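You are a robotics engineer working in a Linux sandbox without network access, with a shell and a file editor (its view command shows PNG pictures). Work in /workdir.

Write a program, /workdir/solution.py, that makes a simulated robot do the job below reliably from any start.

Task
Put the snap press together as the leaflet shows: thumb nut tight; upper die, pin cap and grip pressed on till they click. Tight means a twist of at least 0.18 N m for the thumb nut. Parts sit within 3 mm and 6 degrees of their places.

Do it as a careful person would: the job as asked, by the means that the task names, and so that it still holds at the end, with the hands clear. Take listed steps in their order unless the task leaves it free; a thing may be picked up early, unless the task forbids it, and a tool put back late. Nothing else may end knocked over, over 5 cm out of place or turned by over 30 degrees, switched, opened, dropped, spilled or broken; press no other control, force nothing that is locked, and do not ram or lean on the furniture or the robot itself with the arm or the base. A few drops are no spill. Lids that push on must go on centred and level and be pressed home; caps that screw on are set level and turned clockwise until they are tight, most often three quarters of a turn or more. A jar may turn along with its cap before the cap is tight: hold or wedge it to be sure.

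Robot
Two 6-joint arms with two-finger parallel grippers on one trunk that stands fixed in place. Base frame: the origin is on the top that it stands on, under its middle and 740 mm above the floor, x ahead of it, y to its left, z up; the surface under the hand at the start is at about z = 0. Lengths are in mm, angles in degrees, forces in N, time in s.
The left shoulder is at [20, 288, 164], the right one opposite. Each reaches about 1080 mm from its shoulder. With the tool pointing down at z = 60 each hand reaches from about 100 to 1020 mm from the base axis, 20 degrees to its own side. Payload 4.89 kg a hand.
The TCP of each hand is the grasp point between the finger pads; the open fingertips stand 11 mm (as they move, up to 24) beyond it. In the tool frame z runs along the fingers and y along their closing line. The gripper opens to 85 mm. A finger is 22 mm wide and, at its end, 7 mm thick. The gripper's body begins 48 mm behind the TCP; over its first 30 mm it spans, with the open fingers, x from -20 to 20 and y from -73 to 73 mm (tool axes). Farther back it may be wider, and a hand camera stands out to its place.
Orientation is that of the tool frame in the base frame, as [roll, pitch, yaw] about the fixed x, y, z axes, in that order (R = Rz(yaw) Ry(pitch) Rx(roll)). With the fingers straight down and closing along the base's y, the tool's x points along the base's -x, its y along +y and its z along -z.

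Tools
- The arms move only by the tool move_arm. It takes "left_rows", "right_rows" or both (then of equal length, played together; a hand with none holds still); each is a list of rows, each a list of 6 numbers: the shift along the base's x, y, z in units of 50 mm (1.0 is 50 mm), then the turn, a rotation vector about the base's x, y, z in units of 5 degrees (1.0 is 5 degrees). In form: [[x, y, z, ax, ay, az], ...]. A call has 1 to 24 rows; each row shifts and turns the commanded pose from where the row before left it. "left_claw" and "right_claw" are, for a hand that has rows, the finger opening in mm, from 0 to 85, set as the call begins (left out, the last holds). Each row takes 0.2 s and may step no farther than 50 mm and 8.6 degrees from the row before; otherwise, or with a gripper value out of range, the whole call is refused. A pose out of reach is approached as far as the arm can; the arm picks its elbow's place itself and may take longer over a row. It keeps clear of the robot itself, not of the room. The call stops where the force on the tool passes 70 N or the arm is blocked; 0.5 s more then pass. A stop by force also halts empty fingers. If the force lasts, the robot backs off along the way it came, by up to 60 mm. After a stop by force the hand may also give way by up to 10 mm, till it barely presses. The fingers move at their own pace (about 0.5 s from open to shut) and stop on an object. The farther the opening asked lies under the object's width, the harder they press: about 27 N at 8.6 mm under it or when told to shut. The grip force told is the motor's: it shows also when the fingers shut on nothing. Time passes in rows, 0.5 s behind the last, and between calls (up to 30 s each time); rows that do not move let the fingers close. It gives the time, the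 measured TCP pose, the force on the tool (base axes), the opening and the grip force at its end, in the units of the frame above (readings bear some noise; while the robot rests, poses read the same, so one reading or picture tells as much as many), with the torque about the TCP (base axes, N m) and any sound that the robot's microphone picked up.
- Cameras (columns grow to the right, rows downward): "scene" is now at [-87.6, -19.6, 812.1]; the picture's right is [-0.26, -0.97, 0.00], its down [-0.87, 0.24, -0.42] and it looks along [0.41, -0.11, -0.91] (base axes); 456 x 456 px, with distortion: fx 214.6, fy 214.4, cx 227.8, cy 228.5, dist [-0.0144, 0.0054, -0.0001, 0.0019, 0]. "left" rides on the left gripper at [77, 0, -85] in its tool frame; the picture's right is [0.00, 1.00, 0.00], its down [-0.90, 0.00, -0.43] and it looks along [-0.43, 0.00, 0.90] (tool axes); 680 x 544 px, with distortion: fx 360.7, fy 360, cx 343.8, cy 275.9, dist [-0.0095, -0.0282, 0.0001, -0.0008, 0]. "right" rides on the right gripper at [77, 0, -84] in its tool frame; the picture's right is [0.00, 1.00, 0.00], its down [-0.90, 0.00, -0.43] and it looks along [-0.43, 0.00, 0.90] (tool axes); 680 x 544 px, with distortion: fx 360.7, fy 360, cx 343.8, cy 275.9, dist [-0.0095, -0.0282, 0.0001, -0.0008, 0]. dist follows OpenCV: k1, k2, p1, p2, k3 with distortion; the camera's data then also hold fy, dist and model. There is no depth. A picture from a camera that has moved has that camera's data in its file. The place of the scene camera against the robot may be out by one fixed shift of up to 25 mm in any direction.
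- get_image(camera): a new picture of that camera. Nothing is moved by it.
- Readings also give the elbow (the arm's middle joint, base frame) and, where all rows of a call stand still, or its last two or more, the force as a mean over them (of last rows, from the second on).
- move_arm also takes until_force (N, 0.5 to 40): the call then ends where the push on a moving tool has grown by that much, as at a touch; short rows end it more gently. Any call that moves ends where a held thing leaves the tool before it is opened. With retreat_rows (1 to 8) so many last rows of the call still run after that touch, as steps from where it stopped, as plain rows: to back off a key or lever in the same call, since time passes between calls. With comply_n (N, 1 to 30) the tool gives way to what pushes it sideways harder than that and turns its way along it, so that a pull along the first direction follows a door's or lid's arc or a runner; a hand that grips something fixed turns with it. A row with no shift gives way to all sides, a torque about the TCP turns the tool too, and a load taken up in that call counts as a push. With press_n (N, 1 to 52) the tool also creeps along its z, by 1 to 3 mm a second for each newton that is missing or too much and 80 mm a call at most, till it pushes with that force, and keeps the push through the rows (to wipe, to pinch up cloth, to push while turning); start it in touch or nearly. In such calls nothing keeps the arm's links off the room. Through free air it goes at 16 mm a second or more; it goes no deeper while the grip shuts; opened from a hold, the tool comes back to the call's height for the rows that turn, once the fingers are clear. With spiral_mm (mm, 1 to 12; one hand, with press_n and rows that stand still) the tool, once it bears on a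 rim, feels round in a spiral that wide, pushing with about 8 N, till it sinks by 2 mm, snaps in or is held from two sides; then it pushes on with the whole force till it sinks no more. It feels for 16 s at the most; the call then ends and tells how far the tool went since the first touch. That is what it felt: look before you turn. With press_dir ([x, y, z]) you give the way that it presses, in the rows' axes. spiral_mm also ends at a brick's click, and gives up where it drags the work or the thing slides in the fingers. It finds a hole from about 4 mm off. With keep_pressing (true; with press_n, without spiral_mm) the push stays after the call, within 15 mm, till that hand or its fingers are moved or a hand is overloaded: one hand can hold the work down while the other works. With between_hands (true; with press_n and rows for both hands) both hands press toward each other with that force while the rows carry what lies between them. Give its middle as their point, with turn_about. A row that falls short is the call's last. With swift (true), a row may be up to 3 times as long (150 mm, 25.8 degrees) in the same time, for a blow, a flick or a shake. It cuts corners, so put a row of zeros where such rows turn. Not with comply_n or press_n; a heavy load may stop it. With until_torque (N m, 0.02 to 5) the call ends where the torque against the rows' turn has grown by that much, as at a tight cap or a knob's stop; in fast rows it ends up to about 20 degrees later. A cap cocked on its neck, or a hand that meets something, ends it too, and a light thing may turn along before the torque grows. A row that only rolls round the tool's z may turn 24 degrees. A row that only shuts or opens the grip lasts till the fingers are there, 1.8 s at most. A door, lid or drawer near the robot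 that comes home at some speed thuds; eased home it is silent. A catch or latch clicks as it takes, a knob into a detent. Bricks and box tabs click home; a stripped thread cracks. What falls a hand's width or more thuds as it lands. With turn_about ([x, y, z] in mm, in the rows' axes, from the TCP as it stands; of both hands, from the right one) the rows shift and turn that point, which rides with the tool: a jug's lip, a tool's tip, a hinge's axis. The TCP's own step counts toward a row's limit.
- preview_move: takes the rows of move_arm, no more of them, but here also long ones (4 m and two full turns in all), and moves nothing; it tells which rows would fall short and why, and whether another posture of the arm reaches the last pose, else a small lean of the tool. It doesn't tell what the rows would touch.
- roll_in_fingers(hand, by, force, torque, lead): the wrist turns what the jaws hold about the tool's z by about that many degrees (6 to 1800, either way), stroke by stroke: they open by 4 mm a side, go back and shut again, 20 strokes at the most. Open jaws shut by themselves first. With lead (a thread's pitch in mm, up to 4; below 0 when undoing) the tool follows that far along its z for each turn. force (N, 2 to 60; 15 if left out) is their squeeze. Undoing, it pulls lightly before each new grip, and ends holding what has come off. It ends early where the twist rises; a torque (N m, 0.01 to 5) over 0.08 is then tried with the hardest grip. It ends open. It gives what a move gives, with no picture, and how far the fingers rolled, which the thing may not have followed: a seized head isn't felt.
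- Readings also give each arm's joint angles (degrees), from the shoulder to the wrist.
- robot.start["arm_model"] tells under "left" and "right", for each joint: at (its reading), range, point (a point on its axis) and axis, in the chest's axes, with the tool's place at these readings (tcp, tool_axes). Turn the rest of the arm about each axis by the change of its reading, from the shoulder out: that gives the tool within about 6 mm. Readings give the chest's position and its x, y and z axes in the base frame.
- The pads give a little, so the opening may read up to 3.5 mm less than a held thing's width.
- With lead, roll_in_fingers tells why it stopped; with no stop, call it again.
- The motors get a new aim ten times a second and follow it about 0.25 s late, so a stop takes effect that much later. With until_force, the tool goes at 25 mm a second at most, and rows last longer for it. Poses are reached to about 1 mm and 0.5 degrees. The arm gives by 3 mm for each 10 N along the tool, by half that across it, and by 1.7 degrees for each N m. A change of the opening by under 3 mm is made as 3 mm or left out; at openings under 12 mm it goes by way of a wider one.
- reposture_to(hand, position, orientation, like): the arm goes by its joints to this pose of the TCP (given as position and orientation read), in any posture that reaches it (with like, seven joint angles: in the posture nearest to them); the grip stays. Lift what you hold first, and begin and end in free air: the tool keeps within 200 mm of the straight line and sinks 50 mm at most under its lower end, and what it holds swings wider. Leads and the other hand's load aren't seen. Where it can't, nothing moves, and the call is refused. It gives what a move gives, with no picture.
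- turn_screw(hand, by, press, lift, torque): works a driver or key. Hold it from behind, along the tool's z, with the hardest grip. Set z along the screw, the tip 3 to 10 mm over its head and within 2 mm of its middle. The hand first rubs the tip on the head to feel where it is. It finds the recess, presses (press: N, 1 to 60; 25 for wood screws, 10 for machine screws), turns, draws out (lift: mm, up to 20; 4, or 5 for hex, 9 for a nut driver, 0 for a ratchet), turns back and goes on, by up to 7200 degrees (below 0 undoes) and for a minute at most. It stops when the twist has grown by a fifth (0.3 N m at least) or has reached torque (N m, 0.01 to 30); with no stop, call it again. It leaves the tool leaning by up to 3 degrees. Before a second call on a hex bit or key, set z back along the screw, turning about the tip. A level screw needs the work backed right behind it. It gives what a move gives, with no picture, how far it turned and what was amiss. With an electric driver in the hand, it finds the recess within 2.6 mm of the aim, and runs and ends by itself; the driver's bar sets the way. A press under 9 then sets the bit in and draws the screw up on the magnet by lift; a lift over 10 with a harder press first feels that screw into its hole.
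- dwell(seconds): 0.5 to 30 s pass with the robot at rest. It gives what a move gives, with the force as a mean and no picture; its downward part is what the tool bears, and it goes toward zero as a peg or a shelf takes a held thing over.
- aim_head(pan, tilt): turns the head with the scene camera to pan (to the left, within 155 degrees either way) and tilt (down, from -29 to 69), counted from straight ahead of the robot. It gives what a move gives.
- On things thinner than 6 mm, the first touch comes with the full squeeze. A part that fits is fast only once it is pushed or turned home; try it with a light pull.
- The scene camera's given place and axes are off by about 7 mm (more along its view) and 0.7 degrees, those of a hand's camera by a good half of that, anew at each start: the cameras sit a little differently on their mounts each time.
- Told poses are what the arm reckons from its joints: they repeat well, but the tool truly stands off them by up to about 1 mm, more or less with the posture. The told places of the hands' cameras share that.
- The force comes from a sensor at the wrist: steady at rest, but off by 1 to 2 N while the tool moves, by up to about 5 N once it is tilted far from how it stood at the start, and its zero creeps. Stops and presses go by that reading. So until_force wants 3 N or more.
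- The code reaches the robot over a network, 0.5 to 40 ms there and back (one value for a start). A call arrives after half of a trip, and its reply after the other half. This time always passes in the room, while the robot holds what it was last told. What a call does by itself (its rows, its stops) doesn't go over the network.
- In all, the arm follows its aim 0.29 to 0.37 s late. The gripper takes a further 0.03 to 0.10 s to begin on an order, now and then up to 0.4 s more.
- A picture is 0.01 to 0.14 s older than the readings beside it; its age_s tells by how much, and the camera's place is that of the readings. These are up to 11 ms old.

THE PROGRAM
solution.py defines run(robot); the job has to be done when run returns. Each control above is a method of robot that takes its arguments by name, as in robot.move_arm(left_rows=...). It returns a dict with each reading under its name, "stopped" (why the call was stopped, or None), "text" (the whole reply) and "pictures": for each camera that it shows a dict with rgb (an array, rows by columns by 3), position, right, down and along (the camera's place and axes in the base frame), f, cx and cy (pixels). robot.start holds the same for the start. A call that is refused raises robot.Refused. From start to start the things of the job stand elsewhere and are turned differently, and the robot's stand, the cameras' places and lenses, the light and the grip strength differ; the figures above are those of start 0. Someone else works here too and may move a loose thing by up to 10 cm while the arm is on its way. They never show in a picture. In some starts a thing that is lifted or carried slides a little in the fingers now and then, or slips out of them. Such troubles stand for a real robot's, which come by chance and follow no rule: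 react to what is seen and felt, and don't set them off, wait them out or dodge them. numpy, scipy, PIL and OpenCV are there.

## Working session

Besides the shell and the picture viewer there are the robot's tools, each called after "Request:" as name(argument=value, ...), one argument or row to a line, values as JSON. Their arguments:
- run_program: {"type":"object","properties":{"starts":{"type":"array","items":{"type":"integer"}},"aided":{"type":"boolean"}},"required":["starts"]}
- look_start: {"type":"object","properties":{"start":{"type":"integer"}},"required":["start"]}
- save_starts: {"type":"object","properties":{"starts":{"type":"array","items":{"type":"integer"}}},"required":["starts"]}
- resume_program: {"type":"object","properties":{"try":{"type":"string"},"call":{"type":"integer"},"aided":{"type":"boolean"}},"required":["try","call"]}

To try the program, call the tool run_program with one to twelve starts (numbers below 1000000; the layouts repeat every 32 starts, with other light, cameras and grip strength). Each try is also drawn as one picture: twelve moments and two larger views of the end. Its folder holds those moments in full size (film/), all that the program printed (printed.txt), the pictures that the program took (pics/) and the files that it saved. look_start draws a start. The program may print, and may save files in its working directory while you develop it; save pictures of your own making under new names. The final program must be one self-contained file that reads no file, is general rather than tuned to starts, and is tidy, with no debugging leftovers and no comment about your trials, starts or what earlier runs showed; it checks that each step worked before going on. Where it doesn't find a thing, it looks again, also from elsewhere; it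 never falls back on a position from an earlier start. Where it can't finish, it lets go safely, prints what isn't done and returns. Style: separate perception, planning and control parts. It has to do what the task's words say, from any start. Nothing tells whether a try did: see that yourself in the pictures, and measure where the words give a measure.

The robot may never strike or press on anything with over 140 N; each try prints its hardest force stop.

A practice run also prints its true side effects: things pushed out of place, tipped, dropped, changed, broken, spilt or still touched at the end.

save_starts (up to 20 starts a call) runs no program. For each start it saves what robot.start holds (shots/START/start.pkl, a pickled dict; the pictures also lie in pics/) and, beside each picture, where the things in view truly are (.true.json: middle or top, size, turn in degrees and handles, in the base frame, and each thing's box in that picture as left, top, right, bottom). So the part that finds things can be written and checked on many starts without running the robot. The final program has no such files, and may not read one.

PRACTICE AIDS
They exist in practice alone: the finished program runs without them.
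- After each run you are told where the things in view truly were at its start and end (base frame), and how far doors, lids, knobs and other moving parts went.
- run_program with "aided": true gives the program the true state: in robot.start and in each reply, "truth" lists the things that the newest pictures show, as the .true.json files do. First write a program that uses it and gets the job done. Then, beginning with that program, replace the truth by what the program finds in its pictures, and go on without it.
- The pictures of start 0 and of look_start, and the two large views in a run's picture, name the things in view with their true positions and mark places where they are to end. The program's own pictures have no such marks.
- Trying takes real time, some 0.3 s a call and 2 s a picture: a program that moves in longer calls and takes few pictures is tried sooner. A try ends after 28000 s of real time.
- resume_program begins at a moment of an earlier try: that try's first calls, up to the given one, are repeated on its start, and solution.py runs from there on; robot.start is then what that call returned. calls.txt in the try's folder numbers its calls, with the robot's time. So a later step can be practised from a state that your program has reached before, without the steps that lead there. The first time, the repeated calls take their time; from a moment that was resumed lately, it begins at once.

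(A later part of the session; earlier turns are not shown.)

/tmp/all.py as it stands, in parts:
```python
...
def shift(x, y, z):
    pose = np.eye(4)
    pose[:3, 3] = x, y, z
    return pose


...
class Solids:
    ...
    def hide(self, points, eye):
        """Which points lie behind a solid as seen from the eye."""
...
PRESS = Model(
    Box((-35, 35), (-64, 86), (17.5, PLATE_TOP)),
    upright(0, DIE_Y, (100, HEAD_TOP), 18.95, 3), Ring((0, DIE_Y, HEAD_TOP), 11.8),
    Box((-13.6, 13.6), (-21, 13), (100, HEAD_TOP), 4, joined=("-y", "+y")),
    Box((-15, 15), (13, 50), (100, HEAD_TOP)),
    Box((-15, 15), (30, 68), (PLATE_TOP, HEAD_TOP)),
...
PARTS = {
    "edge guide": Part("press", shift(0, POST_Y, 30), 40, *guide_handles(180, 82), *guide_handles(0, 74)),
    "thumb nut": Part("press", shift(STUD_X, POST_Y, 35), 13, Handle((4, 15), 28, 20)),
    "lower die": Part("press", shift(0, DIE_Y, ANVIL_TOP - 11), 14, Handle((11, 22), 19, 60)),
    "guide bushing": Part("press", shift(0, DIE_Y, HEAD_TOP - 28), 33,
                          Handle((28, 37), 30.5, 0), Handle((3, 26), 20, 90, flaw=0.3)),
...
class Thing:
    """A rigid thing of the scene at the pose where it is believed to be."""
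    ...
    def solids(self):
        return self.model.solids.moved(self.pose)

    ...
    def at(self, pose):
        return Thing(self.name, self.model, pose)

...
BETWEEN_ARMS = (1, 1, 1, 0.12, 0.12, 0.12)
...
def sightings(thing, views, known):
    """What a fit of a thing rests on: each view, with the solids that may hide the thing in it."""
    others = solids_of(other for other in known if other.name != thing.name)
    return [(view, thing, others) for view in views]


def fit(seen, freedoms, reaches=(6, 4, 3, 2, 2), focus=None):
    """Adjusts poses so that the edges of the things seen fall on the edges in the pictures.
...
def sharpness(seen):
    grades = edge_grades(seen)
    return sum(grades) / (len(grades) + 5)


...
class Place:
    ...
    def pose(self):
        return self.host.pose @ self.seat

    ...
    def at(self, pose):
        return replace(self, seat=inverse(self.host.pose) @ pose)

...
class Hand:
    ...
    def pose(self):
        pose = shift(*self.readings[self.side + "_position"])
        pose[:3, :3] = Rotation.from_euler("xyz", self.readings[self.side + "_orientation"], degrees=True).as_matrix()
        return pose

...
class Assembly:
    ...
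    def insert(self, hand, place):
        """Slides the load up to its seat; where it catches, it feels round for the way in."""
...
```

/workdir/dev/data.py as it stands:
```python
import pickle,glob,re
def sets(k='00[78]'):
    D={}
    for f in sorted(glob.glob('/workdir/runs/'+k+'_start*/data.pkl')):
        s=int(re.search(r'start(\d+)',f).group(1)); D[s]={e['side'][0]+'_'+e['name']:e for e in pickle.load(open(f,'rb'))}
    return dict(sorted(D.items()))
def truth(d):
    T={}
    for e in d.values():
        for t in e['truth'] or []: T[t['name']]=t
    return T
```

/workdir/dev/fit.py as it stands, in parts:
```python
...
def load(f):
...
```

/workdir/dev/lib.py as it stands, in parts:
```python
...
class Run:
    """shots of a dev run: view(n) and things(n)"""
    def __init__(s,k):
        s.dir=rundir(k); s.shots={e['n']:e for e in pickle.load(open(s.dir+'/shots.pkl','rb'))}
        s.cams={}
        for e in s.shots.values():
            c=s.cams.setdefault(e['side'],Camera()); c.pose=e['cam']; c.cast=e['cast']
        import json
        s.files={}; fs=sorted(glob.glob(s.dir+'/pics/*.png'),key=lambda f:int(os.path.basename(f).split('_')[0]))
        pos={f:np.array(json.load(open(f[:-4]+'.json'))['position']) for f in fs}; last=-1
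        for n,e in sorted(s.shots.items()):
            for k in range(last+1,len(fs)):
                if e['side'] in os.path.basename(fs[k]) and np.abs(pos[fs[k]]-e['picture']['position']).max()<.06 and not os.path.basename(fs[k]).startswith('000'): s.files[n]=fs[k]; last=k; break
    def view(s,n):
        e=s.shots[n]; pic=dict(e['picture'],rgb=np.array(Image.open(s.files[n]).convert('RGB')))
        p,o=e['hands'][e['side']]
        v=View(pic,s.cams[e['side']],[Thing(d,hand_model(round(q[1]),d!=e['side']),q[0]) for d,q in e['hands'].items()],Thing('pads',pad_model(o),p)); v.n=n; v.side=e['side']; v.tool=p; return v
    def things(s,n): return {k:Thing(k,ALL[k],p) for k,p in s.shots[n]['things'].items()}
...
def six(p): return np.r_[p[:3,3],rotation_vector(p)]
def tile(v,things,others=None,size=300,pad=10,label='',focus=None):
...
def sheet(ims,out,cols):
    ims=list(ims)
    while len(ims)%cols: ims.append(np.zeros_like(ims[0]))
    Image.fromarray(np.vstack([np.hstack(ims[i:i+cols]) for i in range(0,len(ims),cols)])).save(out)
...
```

View /tmp/o.png

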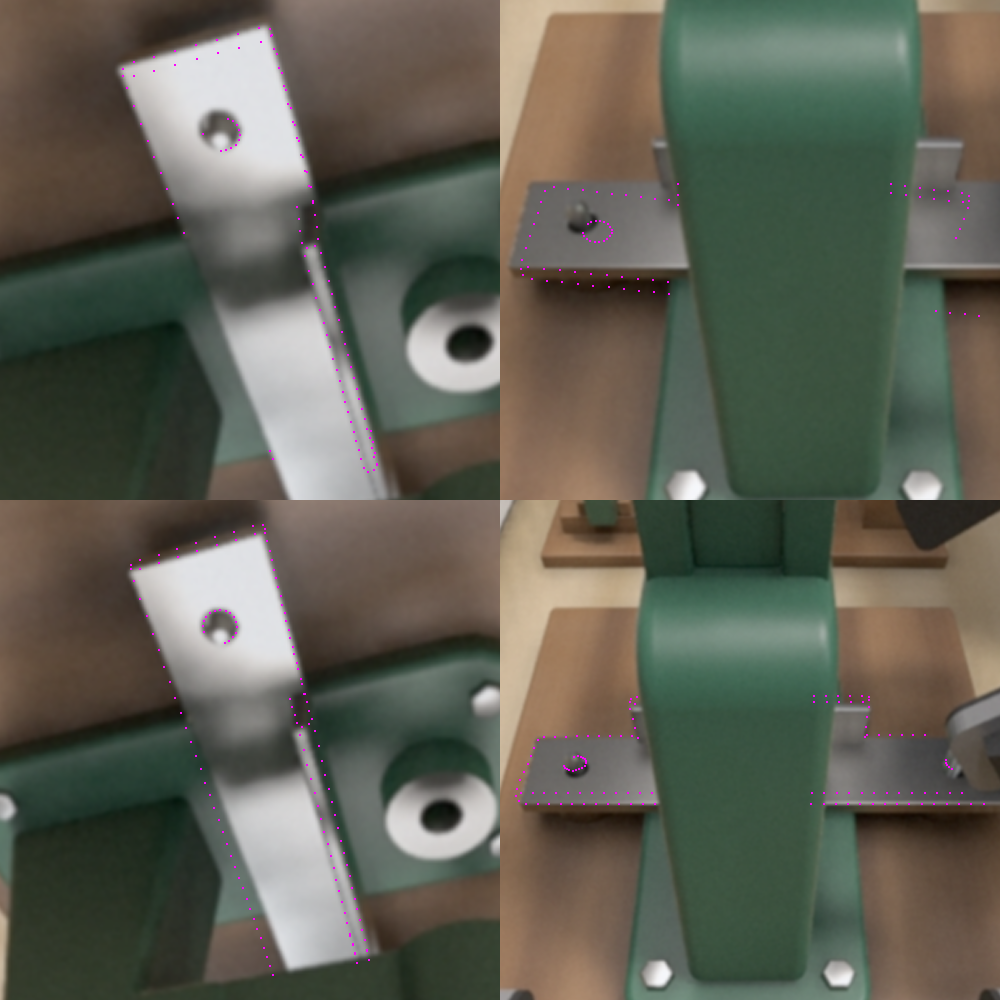

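```bash
cd /workdir && cat > /tmp/t132.py <<'E'
import sys; sys.path.insert(0,'/workdir/dev')
from lib import *
R=Run('053_start288')
ns=[204,209]
V=[R.view(n) for n in ns]; T=R.things(ns[-1])
known=[t for k,t in T.items() if k!='edge guide']
g=T['edge guide']; P=T['press']; print(six(P.pose))
seat=g.at(T['press'].pose@PARTS['edge guide'].seat)
print([round(sharpness([s]),2) for s in sightings(seat,V,known)],[round(sharpness([s]),2) for s in sightings(P,V,known)])
ims=[tile(v,[seat,P],size=500,focus=seat) for v in V]
fit(sightings(P,V,known+[seat]),[(v,BETWEEN_ARMS) for v in V],(8,5,4,3,2))
print([six(v.pose) for v in V])
print([round(sharpness([s]),2) for s in sightings(seat,V,known)],[round(sharpness([s]),2) for s in sightings(P,V,known)])
ims+=[tile(v,[seat,P],size=500,focus=seat) for v in V]
sheet(ims,'/tmp/o.png',len(V))
E
OMP_NUM_THREADS=1 python3 /tmp/t132.py
```

```text
[ 330.56 -118.71    1.08   -0.01   -0.03   -0.15]
[np.float32(0.45), np.float32(0.23)] [np.float32(0.35), np.float32(0.17)]
[array([-1.78,  0.33, -0.06, -0.02, -0.05,  0.1 ]), array([-1.47, -0.1 , -0.52,  0.03, -0.03, -0.02])]
[np.float32(0.5), np.float32(0.44)] [np.float32(0.59), np.float32(0.27)]
```

View /tmp/o.png

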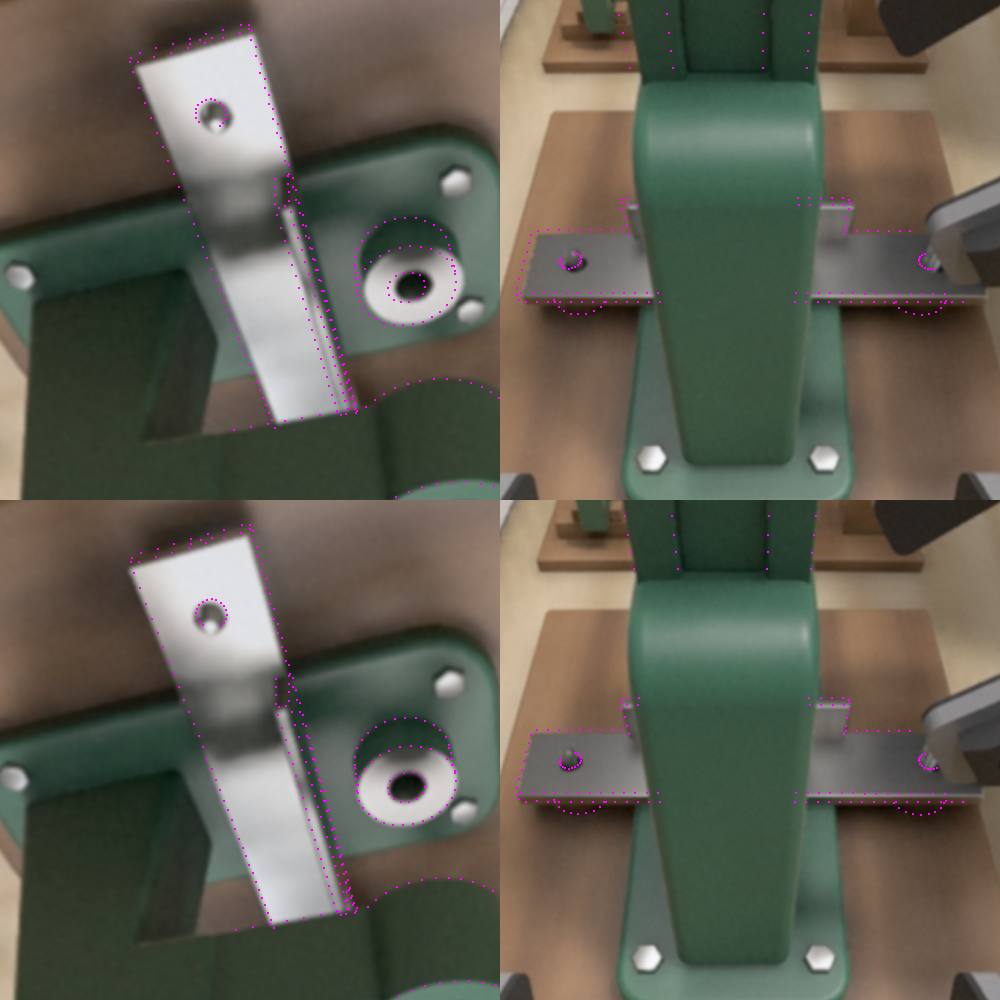

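Request:
run_program(
  starts=[300,301,302,303,304,305,306,307,308,309],
)

```text
start 300: the program ran to its end; ended at 1451 s after 927 calls; force stops 0; side effects: none; picture: runs/054_start300/film.png
truly, at the start (base frame, mm): lower die middle [390.0, 230.0, 31.0], turned 90.0 degrees; edge guide middle [308.0, -190.0, 25.0], turned 170.0 degrees; guide bushing middle [303.0, 391.0, 19.0], turned -155.0 degrees; return spring middle [434.0, 172.0, 13.0], turned -141.0 degrees; ram middle [390.0, 320.0, 53.0], turned 90.0 degrees; press lever middle [415.0, -230.0, 40.0], turned -90.0 degrees; pivot pin middle [260.0, -175.0, 34.0], turned 90.0 degrees; thumb nut middle [249.0, 271.0, 16.0], turned 41.0 degrees; upper die middle [270.0, 230.0, 16.0], turned 90.0 degrees; pin cap middle [301.0, -378.0, 7.0], turned 81.0 degrees; lever grip middle [251.0, -395.0, 12.0], turned 89.0 degrees; small neck band middle [500.0, 347.0, 2.0], its own corners [[465.0, 268.0, 1.0], [531.0, 267.0, 1.0], [534.0, 268.0, 2.0], [468.0, 268.0, 3.0]], 56% lying open; press leaflet middle [588.0, -169.0, 133.0], turned -96.0 degrees; small parts board middle [330.0, 275.0, 15.0], turned -90.0 degrees; grey cardigan middle [295.0, 559.0, 28.0], its own corners (two of the hem, then the upper outer ends) [[303.0, 633.0, 3.0], [365.0, 480.0, 3.0], [294.0, 504.0, 5.0], [238.0, 561.0, 2.0]], the middle of its top edge [353.0, 586.0, 2.0], 16% lying open; press frame middle [330.0, 30.0, 98.0], turned -90.0 degrees
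truly, at the end (base frame, mm): lower die middle [328.0, -5.0, 44.0], turned 50.0 degrees; edge guide middle [323.0, 35.0, 41.0], turned -90.0 degrees; guide bushing middle [328.0, -4.0, 121.0], turned 140.0 degrees; return spring middle [329.0, -4.0, 147.0], turned -159.0 degrees; ram middle [329.0, -4.0, 125.0], turned 75.0 degrees; press lever middle [329.0, -8.0, 192.0], turned -90.0 degrees; pivot pin middle [326.0, 61.0, 180.0], turned 90.0 degrees; thumb nut middle [258.0, 35.0, 42.0], turned -94.0 degrees; pin cap middle [351.0, 61.0, 180.0], turned -90.0 degrees; lever grip middle [328.0, -84.0, 199.0], turned -25.0 degrees; press leaflet middle [588.0, -169.0, 133.0], turned -96.0 degrees; small neck band middle [500.0, 347.0, 2.0], its own corners [[465.0, 268.0, 1.0], [531.0, 267.0, 1.0], [534.0, 268.0, 2.0], [468.0, 268.0, 3.0]], 56% lying open; orange shorts middle [275.0, -495.0, 42.0], its own corners (two of the hem, then the upper outer ends) [[227.0, -467.0, 1.0], [261.0, -551.0, 1.0], [313.0, -519.0, 4.0], [312.0, -470.0, 1.0]], the middle of its top edge [349.0, -475.0, 2.0], 19% lying open; grey cardigan middle [295.0, 559.0, 28.0], its own corners (two of the hem, then the upper outer ends) [[303.0, 633.0, 3.0], [365.0, 480.0, 3.0], [294.0, 504.0, 5.0], [238.0, 561.0, 2.0]], the middle of its top edge [353.0, 586.0, 2.0], 16% lying open
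Trouble: the part has slipped out of the fingers.
The snap press is put together.

start 301: the program ran to its end; ended at 1329 s after 887 calls; force stops 0; side effects: none; picture: runs/054_start301/film.png
truly, at the start (base frame, mm): lower die middle [390.0, 80.0, 31.0], turned 90.0 degrees; edge guide middle [344.0, -408.0, 29.0], turned -5.0 degrees; guide bushing middle [241.0, 173.0, 27.0], turned -135.0 degrees; return spring middle [443.0, 214.0, 13.0], turned -123.0 degrees; ram middle [390.0, 170.0, 53.0], turned 90.0 degrees; press lever middle [421.0, -395.0, 40.0], turned -95.0 degrees; pivot pin middle [271.0, -327.0, 34.0], turned 85.0 degrees; thumb nut middle [311.0, 220.0, 9.0], turned -137.0 degrees; upper die middle [270.0, 80.0, 16.0], turned 90.0 degrees; pin cap middle [282.0, -439.0, 15.0], turned -81.0 degrees; lever grip middle [336.0, -569.0, 12.0], turned 53.0 degrees; press leaflet middle [601.0, -352.0, 133.0], turned -93.0 degrees; small neck band middle [500.0, 198.0, 2.0], its own corners [[465.0, 118.0, 1.0], [531.0, 118.0, 1.0], [534.0, 119.0, 2.0], [468.0, 118.0, 3.0]], 56% lying open; lever board middle [345.0, -403.0, 15.0], turned -95.0 degrees; small parts board middle [330.0, 125.0, 15.0], turned -90.0 degrees; press frame middle [330.0, -120.0, 98.0], turned -90.0 degrees
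truly, at the end (base frame, mm): lower die middle [329.0, -156.0, 44.0], turned 60.0 degrees; edge guide middle [323.0, -116.0, 41.0], turned -90.0 degrees; guide bushing middle [329.0, -156.0, 121.0], turned -126.0 degrees; return spring middle [329.0, -155.0, 147.0], turned -171.0 degrees; ram middle [330.0, -155.0, 125.0], turned 57.0 degrees; press lever middle [330.0, -159.0, 192.0], turned -89.0 degrees; pivot pin middle [327.0, -90.0, 180.0], turned 91.0 degrees; thumb nut middle [259.0, -117.0, 42.0], turned 13.0 degrees; upper die middle [330.0, -155.0, 78.0], turned 138.0 degrees; pin cap middle [352.0, -90.0, 180.0], turned 91.0 degrees; lever grip middle [331.0, -235.0, 199.0], turned 180.0 degrees; press leaflet middle [601.0, -352.0, 133.0], turned -93.0 degrees; small neck band middle [500.0, 198.0, 2.0], its own corners [[465.0, 118.0, 1.0], [531.0, 118.0, 1.0], [534.0, 119.0, 2.0], [468.0, 118.0, 3.0]], 56% lying open; orange shorts middle [275.0, -646.0, 42.0], its own corners (two of the hem, then the upper outer ends) [[227.0, -617.0, 1.0], [262.0, -701.0, 1.0], [313.0, -669.0, 4.0], [312.0, -619.0, 1.0]], the middle of its top edge [350.0, -625.0, 2.0], 19% lying open; grey cardigan middle [295.0, 409.0, 28.0], its own corners (two of the hem, then the upper outer ends) [[303.0, 483.0, 3.0], [365.0, 330.0, 3.0], [294.0, 354.0, 5.0], [238.0, 411.0, 2.0]], the middle of its top edge [352.0, 436.0, 2.0], 16% lying open
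The snap press is put together.

start 302: the program ran to its end; ended at 1328 s after 862 calls; force stops 0; side effects: none; picture: runs/054_start302/film.png
truly, at the start (base frame, mm): lower die middle [402.0, 226.0, 31.0], turned 89.0 degrees; edge guide middle [360.0, -231.0, 29.0], turned -12.0 degrees; guide bushing middle [353.0, 278.0, 27.0], turned -157.0 degrees; return spring middle [395.0, 378.0, 10.0], turned -179.0 degrees; ram middle [404.0, 316.0, 53.0], turned 89.0 degrees; press lever middle [415.0, -230.0, 40.0], turned -90.0 degrees; pivot pin middle [260.0, -175.0, 34.0], turned 90.0 degrees; thumb nut middle [280.0, 354.0, 16.0], turned 58.0 degrees; upper die middle [282.0, 229.0, 16.0], turned 89.0 degrees; pin cap middle [260.0, -245.0, 15.0], turned 90.0 degrees; lever grip middle [296.0, -313.0, 20.0], turned 166.0 degrees; press leaflet middle [597.0, -247.0, 133.0], turned -96.0 degrees; press frame middle [330.0, 30.0, 98.0], turned -90.0 degrees; small neck band middle [500.0, 347.0, 2.0], its own corners [[465.0, 268.0, 1.0], [531.0, 267.0, 1.0], [534.0, 268.0, 2.0], [468.0, 268.0, 3.0]], 56% lying open; lever board middle [340.0, -245.0, 15.0], turned -90.0 degrees; small parts board middle [343.0, 272.0, 15.0], turned -91.0 degrees
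truly, at the end (base frame, mm): lower die middle [328.0, -5.0, 44.0], turned 70.0 degrees; edge guide middle [323.0, 36.0, 41.0], turned -90.0 degrees; guide bushing middle [328.0, -5.0, 121.0], turned 163.0 degrees; return spring middle [328.0, -5.0, 147.0], turned -177.0 degrees; ram middle [327.0, -6.0, 125.0], turned 69.0 degrees; press lever middle [329.0, -8.0, 192.0], turned -90.0 degrees; pivot pin middle [327.0, 61.0, 180.0], turned 90.0 degrees; thumb nut middle [259.0, 35.0, 42.0], turned -90.0 degrees; pin cap middle [352.0, 61.0, 180.0], turned -90.0 degrees; lever grip middle [329.0, -84.0, 199.0], turned 131.0 degrees; press leaflet middle [597.0, -247.0, 133.0], turned -96.0 degrees; small neck band middle [500.0, 347.0, 2.0], its own corners [[465.0, 268.0, 1.0], [531.0, 267.0, 1.0], [534.0, 268.0, 2.0], [468.0, 268.0, 3.0]], 56% lying open; orange shorts middle [275.0, -495.0, 42.0], its own corners (two of the hem, then the upper outer ends) [[227.0, -467.0, 1.0], [261.0, -551.0, 1.0], [313.0, -519.0, 4.0], [312.0, -470.0, 1.0]], the middle of its top edge [349.0, -475.0, 2.0], 19% lying open; grey cardigan middle [295.0, 559.0, 28.0], its own corners (two of the hem, then the upper outer ends) [[303.0, 633.0, 3.0], [365.0, 480.0, 3.0], [294.0, 504.0, 5.0], [238.0, 561.0, 2.0]], the middle of its top edge [353.0, 586.0, 2.0], 16% lying open
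The snap press is put together.

start 303: the program ran to its end; ended at 1319 s after 856 calls; force stops 0; side effects: none; picture: runs/054_start303/film.png
truly, at the start (base frame, mm): lower die middle [390.0, 230.0, 31.0], turned 90.0 degrees; edge guide middle [340.0, -250.0, 29.0], turned 0.0 degrees; guide bushing middle [215.0, 323.0, 19.0], turned 28.0 degrees; return spring middle [356.0, 226.0, 21.0], turned -106.0 degrees; ram middle [390.0, 320.0, 53.0], turned 90.0 degrees; press lever middle [415.0, -230.0, 40.0], turned -90.0 degrees; pivot pin middle [260.0, -175.0, 34.0], turned 90.0 degrees; thumb nut middle [232.0, 385.0, 8.0], turned -105.0 degrees; upper die middle [270.0, 230.0, 16.0], turned 90.0 degrees; pin cap middle [281.0, -322.0, 15.0], turned 179.0 degrees; lever grip middle [292.0, -375.0, 17.0], turned -20.0 degrees; press leaflet middle [588.0, -126.0, 133.0], turned -89.0 degrees; small neck band middle [500.0, 347.0, 2.0], its own corners [[465.0, 268.0, 1.0], [531.0, 267.0, 1.0], [534.0, 268.0, 2.0], [468.0, 268.0, 3.0]], 56% lying open; small parts board middle [330.0, 275.0, 15.0], turned -90.0 degrees; press frame middle [330.0, 30.0, 98.0], turned -90.0 degrees; lever board middle [340.0, -245.0, 15.0], turned -90.0 degrees
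truly, at the end (base frame, mm): lower die middle [328.0, -5.0, 44.0], turned 91.0 degrees; edge guide middle [323.0, 34.0, 41.0], turned -90.0 degrees; guide bushing middle [328.0, -5.0, 121.0], turned 19.0 degrees; return spring middle [328.0, -4.0, 147.0], turned -147.0 degrees; ram middle [328.0, -4.0, 125.0], turned 40.0 degrees; press lever middle [328.0, -8.0, 192.0], turned -90.0 degrees; pivot pin middle [327.0, 61.0, 180.0], turned 90.0 degrees; thumb nut middle [258.0, 35.0, 42.0], turned 104.0 degrees; pin cap middle [352.0, 61.0, 180.0], turned -86.0 degrees; lever grip middle [328.0, -84.0, 199.0], turned 127.0 degrees; small neck band middle [500.0, 347.0, 2.0], its own corners [[465.0, 268.0, 1.0], [531.0, 267.0, 1.0], [534.0, 268.0, 2.0], [468.0, 268.0, 3.0]], 56% lying open; press leaflet middle [588.0, -126.0, 133.0], turned -89.0 degrees; orange shorts middle [275.0, -495.0, 42.0], its own corners (two of the hem, then the upper outer ends) [[227.0, -467.0, 1.0], [261.0, -551.0, 1.0], [313.0, -519.0, 4.0], [312.0, -470.0, 1.0]], the middle of its top edge [349.0, -475.0, 2.0], 19% lying open; grey cardigan middle [295.0, 559.0, 28.0], its own corners (two of the hem, then the upper outer ends) [[303.0, 633.0, 3.0], [365.0, 480.0, 3.0], [294.0, 504.0, 5.0], [238.0, 561.0, 2.0]], the middle of its top edge [353.0, 586.0, 2.0], 16% lying open
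The snap press is put together.

start 304: the program ran to its end; ended at 1349 s after 853 calls; force stops 0; side effects: none; picture: runs/054_start304/film.png
truly, at the start (base frame, mm): lower die middle [404.0, 230.0, 31.0], turned 89.0 degrees; edge guide middle [334.0, -244.0, 29.0], turned 3.0 degrees; guide bushing middle [223.0, 374.0, 19.0], turned 96.0 degrees; return spring middle [377.0, 160.0, 10.0], turned -9.0 degrees; ram middle [405.0, 320.0, 53.0], turned 89.0 degrees; press lever middle [408.0, -220.0, 40.0], turned -87.0 degrees; pivot pin middle [250.0, -174.0, 34.0], turned 93.0 degrees; thumb nut middle [305.0, 343.0, 16.0], turned -50.0 degrees; upper die middle [284.0, 231.0, 16.0], turned 89.0 degrees; pin cap middle [289.0, -276.0, 15.0], turned -1.0 degrees; lever grip middle [281.0, -400.0, 12.0], turned 64.0 degrees; press leaflet middle [599.0, -176.0, 133.0], turned -89.0 degrees; press frame middle [330.0, 30.0, 98.0], turned -90.0 degrees; lever board middle [334.0, -239.0, 15.0], turned -87.0 degrees; top parts board middle [640.0, 460.0, 769.0], turned -90.0 degrees; small neck band middle [500.0, 347.0, 2.0], its own corners [[465.0, 268.0, 1.0], [531.0, 267.0, 1.0], [534.0, 268.0, 2.0], [468.0, 268.0, 3.0]], 56% lying open
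truly, at the end (base frame, mm): lower die middle [329.0, -5.0, 44.0], turned 99.0 degrees; edge guide middle [324.0, 35.0, 41.0], turned -90.0 degrees; guide bushing middle [329.0, -5.0, 121.0], turned 115.0 degrees; return spring middle [329.0, -5.0, 147.0], turned 27.0 degrees; press lever middle [329.0, -8.0, 192.0], turned -90.0 degrees; pivot pin middle [327.0, 61.0, 180.0], turned 90.0 degrees; thumb nut middle [259.0, 35.0, 42.0], turned 137.0 degrees; pin cap middle [352.0, 61.0, 180.0], turned 90.0 degrees; lever grip middle [329.0, -84.0, 199.0], turned -78.0 degrees; reel board middle [440.0, 460.0, 776.0], turned -90.0 degrees; top parts board middle [640.0, 460.0, 769.0], turned -90.0 degrees; press leaflet middle [599.0, -176.0, 133.0], turned -89.0 degrees; cotton reel middle [405.0, 460.0, 791.0], turned 90.0 degrees; cotton reel middle [405.0, 526.0, 791.0], turned 90.0 degrees; cotton reel middle [405.0, 394.0, 791.0], turned 90.0 degrees; brass rod middle [480.0, 460.0, 812.0], turned 90.0 degrees
The snap press is put together.

start 305: the program ran to its end; ended at 1472 s after 981 calls; force stops 0; side effects: none; picture: runs/054_start305/film.png
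truly, at the start (base frame, mm): lower die middle [390.0, 130.0, 31.0], turned 90.0 degrees; edge guide middle [339.0, -348.0, 29.0], turned -1.0 degrees; guide bushing middle [335.0, 252.0, 27.0], turned -158.0 degrees; return spring middle [430.0, 72.0, 13.0], turned -49.0 degrees; ram middle [390.0, 220.0, 53.0], turned 90.0 degrees; press lever middle [415.0, -328.0, 40.0], turned -91.0 degrees; pivot pin middle [260.0, -272.0, 34.0], turned 89.0 degrees; thumb nut middle [267.0, 269.0, 9.0], turned -138.0 degrees; upper die middle [270.0, 130.0, 16.0], turned 90.0 degrees; pin cap middle [268.0, -317.0, 15.0], turned 67.0 degrees; lever grip middle [346.0, -473.0, 17.0], turned -29.0 degrees; press leaflet middle [593.0, -340.0, 133.0], turned -94.0 degrees; small neck band middle [500.0, 247.0, 2.0], its own corners [[465.0, 168.0, 1.0], [531.0, 167.0, 1.0], [534.0, 168.0, 2.0], [468.0, 168.0, 3.0]], 56% lying open; small parts board middle [330.0, 175.0, 15.0], turned -90.0 degrees; press frame middle [330.0, -70.0, 98.0], turned -90.0 degrees; grey cardigan middle [295.0, 459.0, 28.0], its own corners (two of the hem, then the upper outer ends) [[303.0, 533.0, 3.0], [365.0, 380.0, 3.0], [294.0, 404.0, 5.0], [238.0, 461.0, 2.0]], the middle of its top edge [353.0, 486.0, 2.0], 16% lying open
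truly, at the end (base frame, mm): lower die middle [329.0, -105.0, 44.0], turned 40.0 degrees; edge guide middle [324.0, -65.0, 41.0], turned -90.0 degrees; guide bushing middle [330.0, -105.0, 121.0], turned 165.0 degrees; return spring middle [330.0, -106.0, 147.0], turned -58.0 degrees; ram middle [330.0, -105.0, 125.0], turned 39.0 degrees; press lever middle [329.0, -111.0, 192.0], turned -90.0 degrees; pivot pin middle [327.0, -40.0, 180.0], turned 90.0 degrees; thumb nut middle [259.0, -66.0, 42.0], turned 36.0 degrees; upper die middle [330.0, -105.0, 78.0], turned 143.0 degrees; pin cap middle [352.0, -40.0, 180.0], turned -90.0 degrees; lever grip middle [330.0, -187.0, 199.0], turned 59.0 degrees; press leaflet middle [593.0, -340.0, 133.0], turned -94.0 degrees; small neck band middle [500.0, 247.0, 2.0], its own corners [[465.0, 168.0, 1.0], [531.0, 167.0, 1.0], [534.0, 168.0, 2.0], [468.0, 168.0, 3.0]], 56% lying open; orange shorts middle [275.0, -595.0, 42.0], its own corners (two of the hem, then the upper outer ends) [[227.0, -567.0, 1.0], [261.0, -651.0, 1.0], [313.0, -619.0, 4.0], [312.0, -570.0, 1.0]], the middle of its top edge [349.0, -575.0, 2.0], 19% lying open; grey cardigan middle [295.0, 459.0, 28.0], its own corners (two of the hem, then the upper outer ends) [[303.0, 533.0, 3.0], [365.0, 380.0, 3.0], [294.0, 404.0, 5.0], [238.0, 461.0, 2.0]], the middle of its top edge [353.0, 486.0, 2.0], 16% lying open
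Trouble: the part has slipped out of the fingers.
Trouble: the part has slipped out of the fingers.
The snap press is put together.

start 306: the program ran to its end; ended at 1413 s after 896 calls; force stops 0; side effects: none; picture: runs/054_start306/film.png
truly, at the start (base frame, mm): lower die middle [390.0, 230.0, 31.0], turned 90.0 degrees; edge guide middle [339.0, -375.0, 15.0], turned 100.0 degrees; guide bushing middle [309.0, 313.0, 27.0], turned 13.0 degrees; return spring middle [303.0, 239.0, 21.0], turned -77.0 degrees; ram middle [390.0, 320.0, 53.0], turned 90.0 degrees; press lever middle [415.0, -230.0, 40.0], turned -90.0 degrees; pivot pin middle [260.0, -175.0, 34.0], turned 90.0 degrees; thumb nut middle [216.0, 344.0, 8.0], turned 127.0 degrees; upper die middle [270.0, 230.0, 16.0], turned 90.0 degrees; pin cap middle [333.0, -234.0, 15.0], turned 49.0 degrees; lever grip middle [299.0, -290.0, 20.0], turned 34.0 degrees; press frame middle [330.0, 30.0, 98.0], turned -90.0 degrees; small neck band middle [500.0, 347.0, 2.0], its own corners [[465.0, 268.0, 1.0], [531.0, 267.0, 1.0], [534.0, 268.0, 2.0], [468.0, 268.0, 3.0]], 56% lying open; grey cardigan middle [295.0, 559.0, 28.0], its own corners (two of the hem, then the upper outer ends) [[303.0, 633.0, 3.0], [365.0, 480.0, 3.0], [294.0, 504.0, 5.0], [238.0, 561.0, 2.0]], the middle of its top edge [353.0, 586.0, 2.0], 16% lying open; press leaflet middle [569.0, -208.0, 133.0], turned -90.0 degrees; small parts board middle [330.0, 275.0, 15.0], turned -90.0 degrees
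truly, at the end (base frame, mm): lower die middle [327.0, -4.0, 44.0], turned 47.0 degrees; edge guide middle [322.0, 36.0, 41.0], turned -91.0 degrees; guide bushing middle [327.0, -4.0, 121.0], turned -35.0 degrees; return spring middle [327.0, -4.0, 147.0], turned -107.0 degrees; ram middle [328.0, -4.0, 125.0], turned 45.0 degrees; press lever middle [328.0, -8.0, 192.0], turned -91.0 degrees; pivot pin middle [326.0, 62.0, 180.0], turned 90.0 degrees; thumb nut middle [258.0, 36.0, 42.0], turned -13.0 degrees; upper die middle [328.0, -4.0, 78.0], turned 47.0 degrees; pin cap middle [351.0, 61.0, 180.0], turned -91.0 degrees; lever grip middle [327.0, -83.0, 199.0], turned 116.0 degrees; press leaflet middle [569.0, -208.0, 133.0], turned -90.0 degrees; small neck band middle [500.0, 347.0, 2.0], its own corners [[465.0, 268.0, 1.0], [531.0, 267.0, 1.0], [534.0, 268.0, 2.0], [468.0, 268.0, 3.0]], 56% lying open; orange shorts middle [275.0, -495.0, 42.0], its own corners (two of the hem, then the upper outer ends) [[227.0, -467.0, 1.0], [261.0, -551.0, 1.0], [313.0, -519.0, 4.0], [312.0, -470.0, 1.0]], the middle of its top edge [349.0, -475.0, 2.0], 19% lying open; grey cardigan middle [295.0, 559.0, 28.0], its own corners (two of the hem, then the upper outer ends) [[303.0, 633.0, 3.0], [365.0, 480.0, 3.0], [294.0, 504.0, 5.0], [238.0, 561.0, 2.0]], the middle of its top edge [353.0, 586.0, 2.0], 16% lying open
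Trouble: the part has slipped out of the fingers.
The snap press is put together.

start 307: the program ran to its end; ended at 1559 s after 1043 calls; force stops 0; side effects: none; picture: runs/054_start307/film.png
truly, at the start (base frame, mm): lower die middle [390.0, 230.0, 31.0], turned 90.0 degrees; edge guide middle [345.0, -261.0, 29.0], turned -5.0 degrees; guide bushing middle [217.0, 366.0, 19.0], turned -149.0 degrees; return spring middle [415.0, 158.0, 10.0], turned -1.0 degrees; ram middle [390.0, 320.0, 53.0], turned 90.0 degrees; press lever middle [421.0, -248.0, 40.0], turned -95.0 degrees; pivot pin middle [272.0, -180.0, 34.0], turned 85.0 degrees; thumb nut middle [288.0, 378.0, 8.0], turned 51.0 degrees; upper die middle [270.0, 230.0, 16.0], turned 90.0 degrees; pin cap middle [286.0, -326.0, 15.0], turned -88.0 degrees; lever grip middle [319.0, -390.0, 16.0], turned -33.0 degrees; small neck band middle [500.0, 348.0, 2.0], its own corners [[465.0, 268.0, 1.0], [531.0, 268.0, 1.0], [534.0, 269.0, 2.0], [468.0, 268.0, 3.0]], 56% lying open; press leaflet middle [601.0, -199.0, 133.0], turned -94.0 degrees; small parts board middle [330.0, 275.0, 15.0], turned -90.0 degrees; press frame middle [330.0, 30.0, 98.0], turned -90.0 degrees; grey cardigan middle [295.0, 559.0, 28.0], its own corners (two of the hem, then the upper outer ends) [[303.0, 633.0, 3.0], [365.0, 480.0, 3.0], [294.0, 504.0, 5.0], [238.0, 561.0, 2.0]], the middle of its top edge [352.0, 586.0, 2.0], 16% lying open
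truly, at the end (base frame, mm): lower die middle [329.0, -5.0, 44.0], turned 24.0 degrees; edge guide middle [324.0, 35.0, 41.0], turned -90.0 degrees; guide bushing middle [330.0, -6.0, 121.0], turned -133.0 degrees; return spring middle [329.0, -6.0, 147.0], turned -82.0 degrees; ram middle [330.0, -6.0, 125.0], turned 40.0 degrees; press lever middle [330.0, -11.0, 192.0], turned -89.0 degrees; pivot pin middle [327.0, 59.0, 180.0], turned 90.0 degrees; thumb nut middle [259.0, 34.0, 42.0], turned -31.0 degrees; pin cap middle [352.0, 59.0, 180.0], turned 90.0 degrees; lever grip middle [331.0, -87.0, 199.0], turned -173.0 degrees; press leaflet middle [601.0, -199.0, 133.0], turned -94.0 degrees; small neck band middle [500.0, 348.0, 2.0], its own corners [[465.0, 268.0, 1.0], [531.0, 268.0, 1.0], [534.0, 269.0, 2.0], [468.0, 268.0, 3.0]], 56% lying open; orange shorts middle [275.0, -495.0, 42.0], its own corners (two of the hem, then the upper outer ends) [[227.0, -467.0, 1.0], [262.0, -551.0, 1.0], [313.0, -519.0, 4.0], [312.0, -469.0, 1.0]], the middle of its top edge [349.0, -475.0, 2.0], 19% lying open; grey cardigan middle [295.0, 559.0, 28.0], its own corners (two of the hem, then the upper outer ends) [[303.0, 633.0, 3.0], [365.0, 480.0, 3.0], [294.0, 504.0, 5.0], [238.0, 561.0, 2.0]], the middle of its top edge [352.0, 586.0, 2.0], 16% lying open; lever board middle [345.0, -256.0, 15.0], turned -95.0 degrees
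Trouble: the part has slipped out of the fingers.
Trouble: the part has slipped out of the fingers.
The snap press is put together.

start 308: the program ran to its end; ended at 1443 s after 909 calls; force stops 0; side effects: none; picture: runs/054_start308/film.png
truly, at the start (base frame, mm): lower die middle [393.0, 233.0, 31.0], turned 93.0 degrees; edge guide middle [326.0, -228.0, 29.0], turned 175.0 degrees; guide bushing middle [323.0, 288.0, 27.0], turned 157.0 degrees; return spring middle [421.0, 281.0, 21.0], turned -5.0 degrees; ram middle [388.0, 323.0, 53.0], turned 93.0 degrees; press lever middle [415.0, -230.0, 40.0], turned -90.0 degrees; pivot pin middle [260.0, -175.0, 34.0], turned 90.0 degrees; thumb nut middle [237.0, 306.0, 16.0], turned 161.0 degrees; upper die middle [273.0, 228.0, 16.0], turned 93.0 degrees; pin cap middle [253.0, -214.0, 15.0], turned -7.0 degrees; lever grip middle [354.0, -405.0, 12.0], turned 104.0 degrees; press leaflet middle [580.0, -161.0, 133.0], turned -87.0 degrees; press frame middle [330.0, 30.0, 98.0], turned -90.0 degrees; small neck band middle [500.0, 347.0, 2.0], its own corners [[465.0, 268.0, 1.0], [531.0, 267.0, 1.0], [534.0, 268.0, 2.0], [468.0, 268.0, 3.0]], 56% lying open; lever board middle [340.0, -245.0, 15.0], turned -90.0 degrees; small parts board middle [331.0, 276.0, 15.0], turned -87.0 degrees
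truly, at the end (base frame, mm): lower die middle [328.0, -4.0, 44.0], turned 42.0 degrees; edge guide middle [324.0, 35.0, 41.0], turned -90.0 degrees; guide bushing middle [328.0, -4.0, 121.0], turned 107.0 degrees; return spring middle [328.0, -4.0, 147.0], turned -45.0 degrees; ram middle [328.0, -4.0, 125.0], turned 50.0 degrees; press lever middle [329.0, -8.0, 192.0], turned -90.0 degrees; pivot pin middle [326.0, 61.0, 180.0], turned 90.0 degrees; thumb nut middle [258.0, 35.0, 42.0], turned 25.0 degrees; pin cap middle [351.0, 61.0, 180.0], turned 90.0 degrees; lever grip middle [328.0, -84.0, 199.0], turned -96.0 degrees; press leaflet middle [580.0, -161.0, 133.0], turned -87.0 degrees; small neck band middle [500.0, 347.0, 2.0], its own corners [[465.0, 268.0, 1.0], [531.0, 267.0, 1.0], [534.0, 268.0, 2.0], [468.0, 268.0, 3.0]], 56% lying open; orange shorts middle [275.0, -495.0, 42.0], its own corners (two of the hem, then the upper outer ends) [[227.0, -467.0, 1.0], [261.0, -551.0, 1.0], [313.0, -519.0, 4.0], [312.0, -469.0, 1.0]], the middle of its top edge [349.0, -475.0, 2.0], 19% lying open; grey cardigan middle [295.0, 559.0, 28.0], its own corners (two of the hem, then the upper outer ends) [[303.0, 633.0, 3.0], [365.0, 480.0, 3.0], [294.0, 504.0, 5.0], [238.0, 561.0, 2.0]], the middle of its top edge [353.0, 586.0, 2.0], 16% lying open
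Trouble: the part has slipped out of the fingers.
The snap press is put together.

start 309: the program ran to its end; ended at 1353 s after 880 calls; force stops 0; side effects: none; picture: runs/054_start309/film.png
truly, at the start (base frame, mm): lower die middle [395.0, 80.0, 31.0], turned 90.0 degrees; edge guide middle [340.0, -390.0, 29.0], turned 7.0 degrees; guide bushing middle [228.0, 237.0, 19.0], turned 157.0 degrees; return spring middle [431.0, 230.0, 10.0], turned -26.0 degrees; ram middle [395.0, 170.0, 53.0], turned 90.0 degrees; press lever middle [412.0, -360.0, 40.0], turned -83.0 degrees; pivot pin middle [251.0, -325.0, 34.0], turned 97.0 degrees; thumb nut middle [301.0, 215.0, 12.0], turned -180.0 degrees; upper die middle [275.0, 79.0, 16.0], turned 90.0 degrees; pin cap middle [300.0, -400.0, 15.0], turned 8.0 degrees; lever grip middle [310.0, -510.0, 17.0], turned -167.0 degrees; press leaflet middle [598.0, -362.0, 133.0], turned -88.0 degrees; small neck band middle [500.0, 197.0, 2.0], its own corners [[465.0, 118.0, 1.0], [531.0, 117.0, 1.0], [534.0, 118.0, 2.0], [468.0, 118.0, 3.0]], 56% lying open; small parts board middle [335.0, 124.0, 15.0], turned -90.0 degrees; lever board middle [339.0, -385.0, 15.0], turned -83.0 degrees; press frame middle [330.0, -120.0, 98.0], turned -90.0 degrees
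truly, at the end (base frame, mm): lower die middle [329.0, -155.0, 44.0], turned 40.0 degrees; edge guide middle [324.0, -115.0, 41.0], turned -90.0 degrees; guide bushing middle [329.0, -156.0, 121.0], turned 77.0 degrees; return spring middle [329.0, -156.0, 147.0], turned 57.0 degrees; ram middle [329.0, -156.0, 125.0], turned 60.0 degrees; press lever middle [330.0, -159.0, 192.0], turned -89.0 degrees; pivot pin middle [327.0, -89.0, 180.0], turned 90.0 degrees; thumb nut middle [259.0, -115.0, 42.0], turned 0.0 degrees; upper die middle [329.0, -156.0, 78.0], turned 46.0 degrees; pin cap middle [352.0, -89.0, 180.0], turned 90.0 degrees; lever grip middle [331.0, -234.0, 199.0], turned 16.0 degrees; press leaflet middle [598.0, -362.0, 133.0], turned -88.0 degrees; small neck band middle [500.0, 197.0, 2.0], its own corners [[465.0, 118.0, 1.0], [531.0, 117.0, 1.0], [534.0, 118.0, 2.0], [468.0, 118.0, 3.0]], 56% lying open; orange shorts middle [275.0, -645.0, 42.0], its own corners (two of the hem, then the upper outer ends) [[227.0, -617.0, 1.0], [261.0, -701.0, 1.0], [313.0, -669.0, 4.0], [312.0, -620.0, 1.0]], the middle of its top edge [349.0, -625.0, 2.0], 19% lying open; grey cardigan middle [295.0, 409.0, 28.0], its own corners (two of the hem, then the upper outer ends) [[303.0, 483.0, 3.0], [365.0, 330.0, 3.0], [294.0, 354.0, 5.0], [238.0, 411.0, 2.0]], the middle of its top edge [353.0, 436.0, 2.0], 16% lying open
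The snap press is put together.
```

```bash
cd /workdir; cp solution.py /tmp/solution_054.py; cp -r src /tmp/src_bak13; ls runs/054_start300 runs/054_start300/film; head -c 1500 runs/054_start300/calls.txt; echo; grep -n -i "click\|snap" runs/054_start300/calls.txt | cut -c1-300 | head; grep -n "torque" runs/054_start300/calls.txt | tail -5 | cut -c1-400
```

```text
runs/054_start300:
calls.txt
film
film.png
pics
printed.txt
solution.py

runs/054_start300/film:
00_0s.png
01_33s.png
02_119s.png
03_171s.png
04_237s.png
05_334s.png
06_469s.png
07_650s.png
08_933s.png
09_1096s.png
10_1282s.png
11_1451s.png
1 0.9 s move_arm
2 1.7 s move_arm
3 1.8 s preview_move
4 3.4 s move_arm
5 4.2 s move_arm
6 4.2 s get_image
7 4.3 s preview_move
8 6.1 s move_arm
9 7.0 s move_arm
10 7.0 s get_image
11 9.7 s preview_move
12 11.4 s move_arm
13 11.4 s preview_move
14 12.9 s move_arm
15 13.8 s move_arm
16 13.8 s get_image
17 13.9 s preview_move
18 16.7 s move_arm
19 17.5 s move_arm
20 17.5 s get_image
21 17.6 s preview_move
22 21.0 s move_arm
23 21.9 s move_arm
24 21.9 s get_image
25 22.0 s preview_move
26 24.4 s move_arm
27 25.2 s move_arm
28 25.3 s get_image
29 25.4 s preview_move
30 27.8 s move_arm
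31 28.6 s move_arm
32 28.6 s get_image
33 28.8 s preview_move
34 33.4 s move_arm
35 33.5 s preview_move
36 35.7 s move_arm
37 36.5 s move_arm
38 36.6 s get_image
39 36.6 s preview_move
40 39.7 s move_arm
41 40.5 s move_arm
42 40.5 s get_image
43 40.6 s preview_move
44 44.0 s move_arm
45 44.9 s move_arm
46 44.9 s get_image
47 45.0 s preview_move
48 47.4 s move_arm
49 48.2 s move_arm
50 48.2 s get_image
51 48.3 s preview_move
52 50.8 s move_arm
53 51.6 s move_arm
54 51.6 s get_image
55 81.6 s preview_move
56 83.5 s move_arm
57 84.3 s move_arm
58 84.3 s get_image
59 84.6 s preview_move
60 86.8 s move_arm
61 87.6 s move_arm
62 87.6 s get_image
63 118.7 s move_arm
64 119.3 s preview_move
65 124.7 s move_arm
66 128.7 s move_arm
67 129.6 s move_arm
68 129.6 s get_image
69 132.1 s move_arm
70 133.5 s move_arm
71 135.0 s move_arm
72 136.4 s move_arm
73 137.2 s move_arm
74 137.2 s get_image
75 138.2 s move_ar
```

View /workdir/runs/054_start300/film.png

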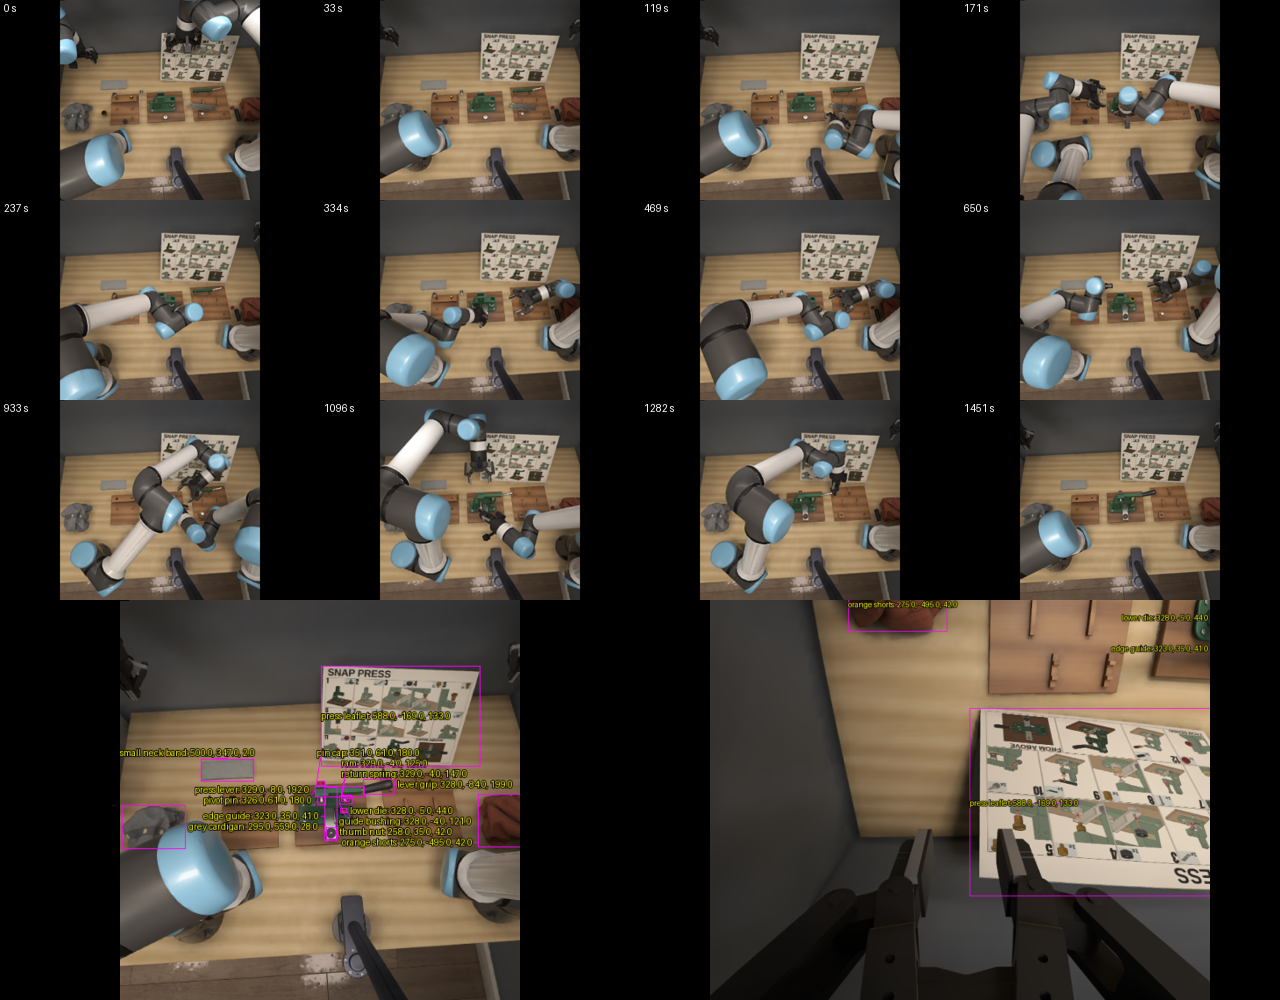

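```bash
cd /workdir && cat > /tmp/t140.py <<'E'
import sys; sys.path.insert(0,'/workdir/dev')
from lib import *
import json
run=sys.argv[1]; y0s=dict(zip(map(int,sys.argv[2].split(',')),map(float,sys.argv[3].split(','))))
ims=[]
for s,y0 in y0s.items():
    fs=sorted(glob.glob(f'/workdir/runs/{run}_start{s}/pics/*.png'),key=lambda f:int(os.path.basename(f).split('_')[0]))
    P=Thing('press',PRESS,shift(329,y0,0)); pt=np.array([329,y0-35,78.]); got=[]
    for f in fs[::-1]:
        j=json.load(open(f[:-4]+'.json')); e=np.array(j['position']); R=np.column_stack([j['right'],j['down'],j['along']])
        l=(pt-e)@R
        if l[2]<50: continue
        u=l[:2]/l[2]*j['f']+[j['cx'],j['cy']]
        if not(40<u[0]<640 and 40<u[1]<500) or P.solids.hide(np.array([pt+(0,0,4),pt+(0,0,-4)]),e).any(): continue
        im=np.array(Image.open(f).convert('RGB')); S=220/(110*j['f']/l[2])
        M=np.array([[S,0,110-S*u[0]],[0,S,110-S*u[1]]]); t=cv2.warpAffine((255*(im/255.)**.7).astype(np.uint8),M,(220,220),flags=cv2.INTER_CUBIC)
        cv2.putText(t,f'{s} {os.path.basename(f)[:-4]} of {len(fs)}',(3,14),0,.42,(0,255,255)); got.append(t)
        if len(got)==3: break
    ims+=got+[np.zeros((220,220,3),np.uint8)]*(3-len(got))
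sheet(ims,'/tmp/o.png',6)
E
OMP_NUM_THREADS=1 python3 /tmp/t140.py 054 300,301,302,303,304,305,306,307,308,309 30,-120,30,30,30,-70,30,30,30,-120; ls runs/054_start300/pics | tail -4
```

```text
975_left.json
975_left.png
977_right.json
977_right.png
```

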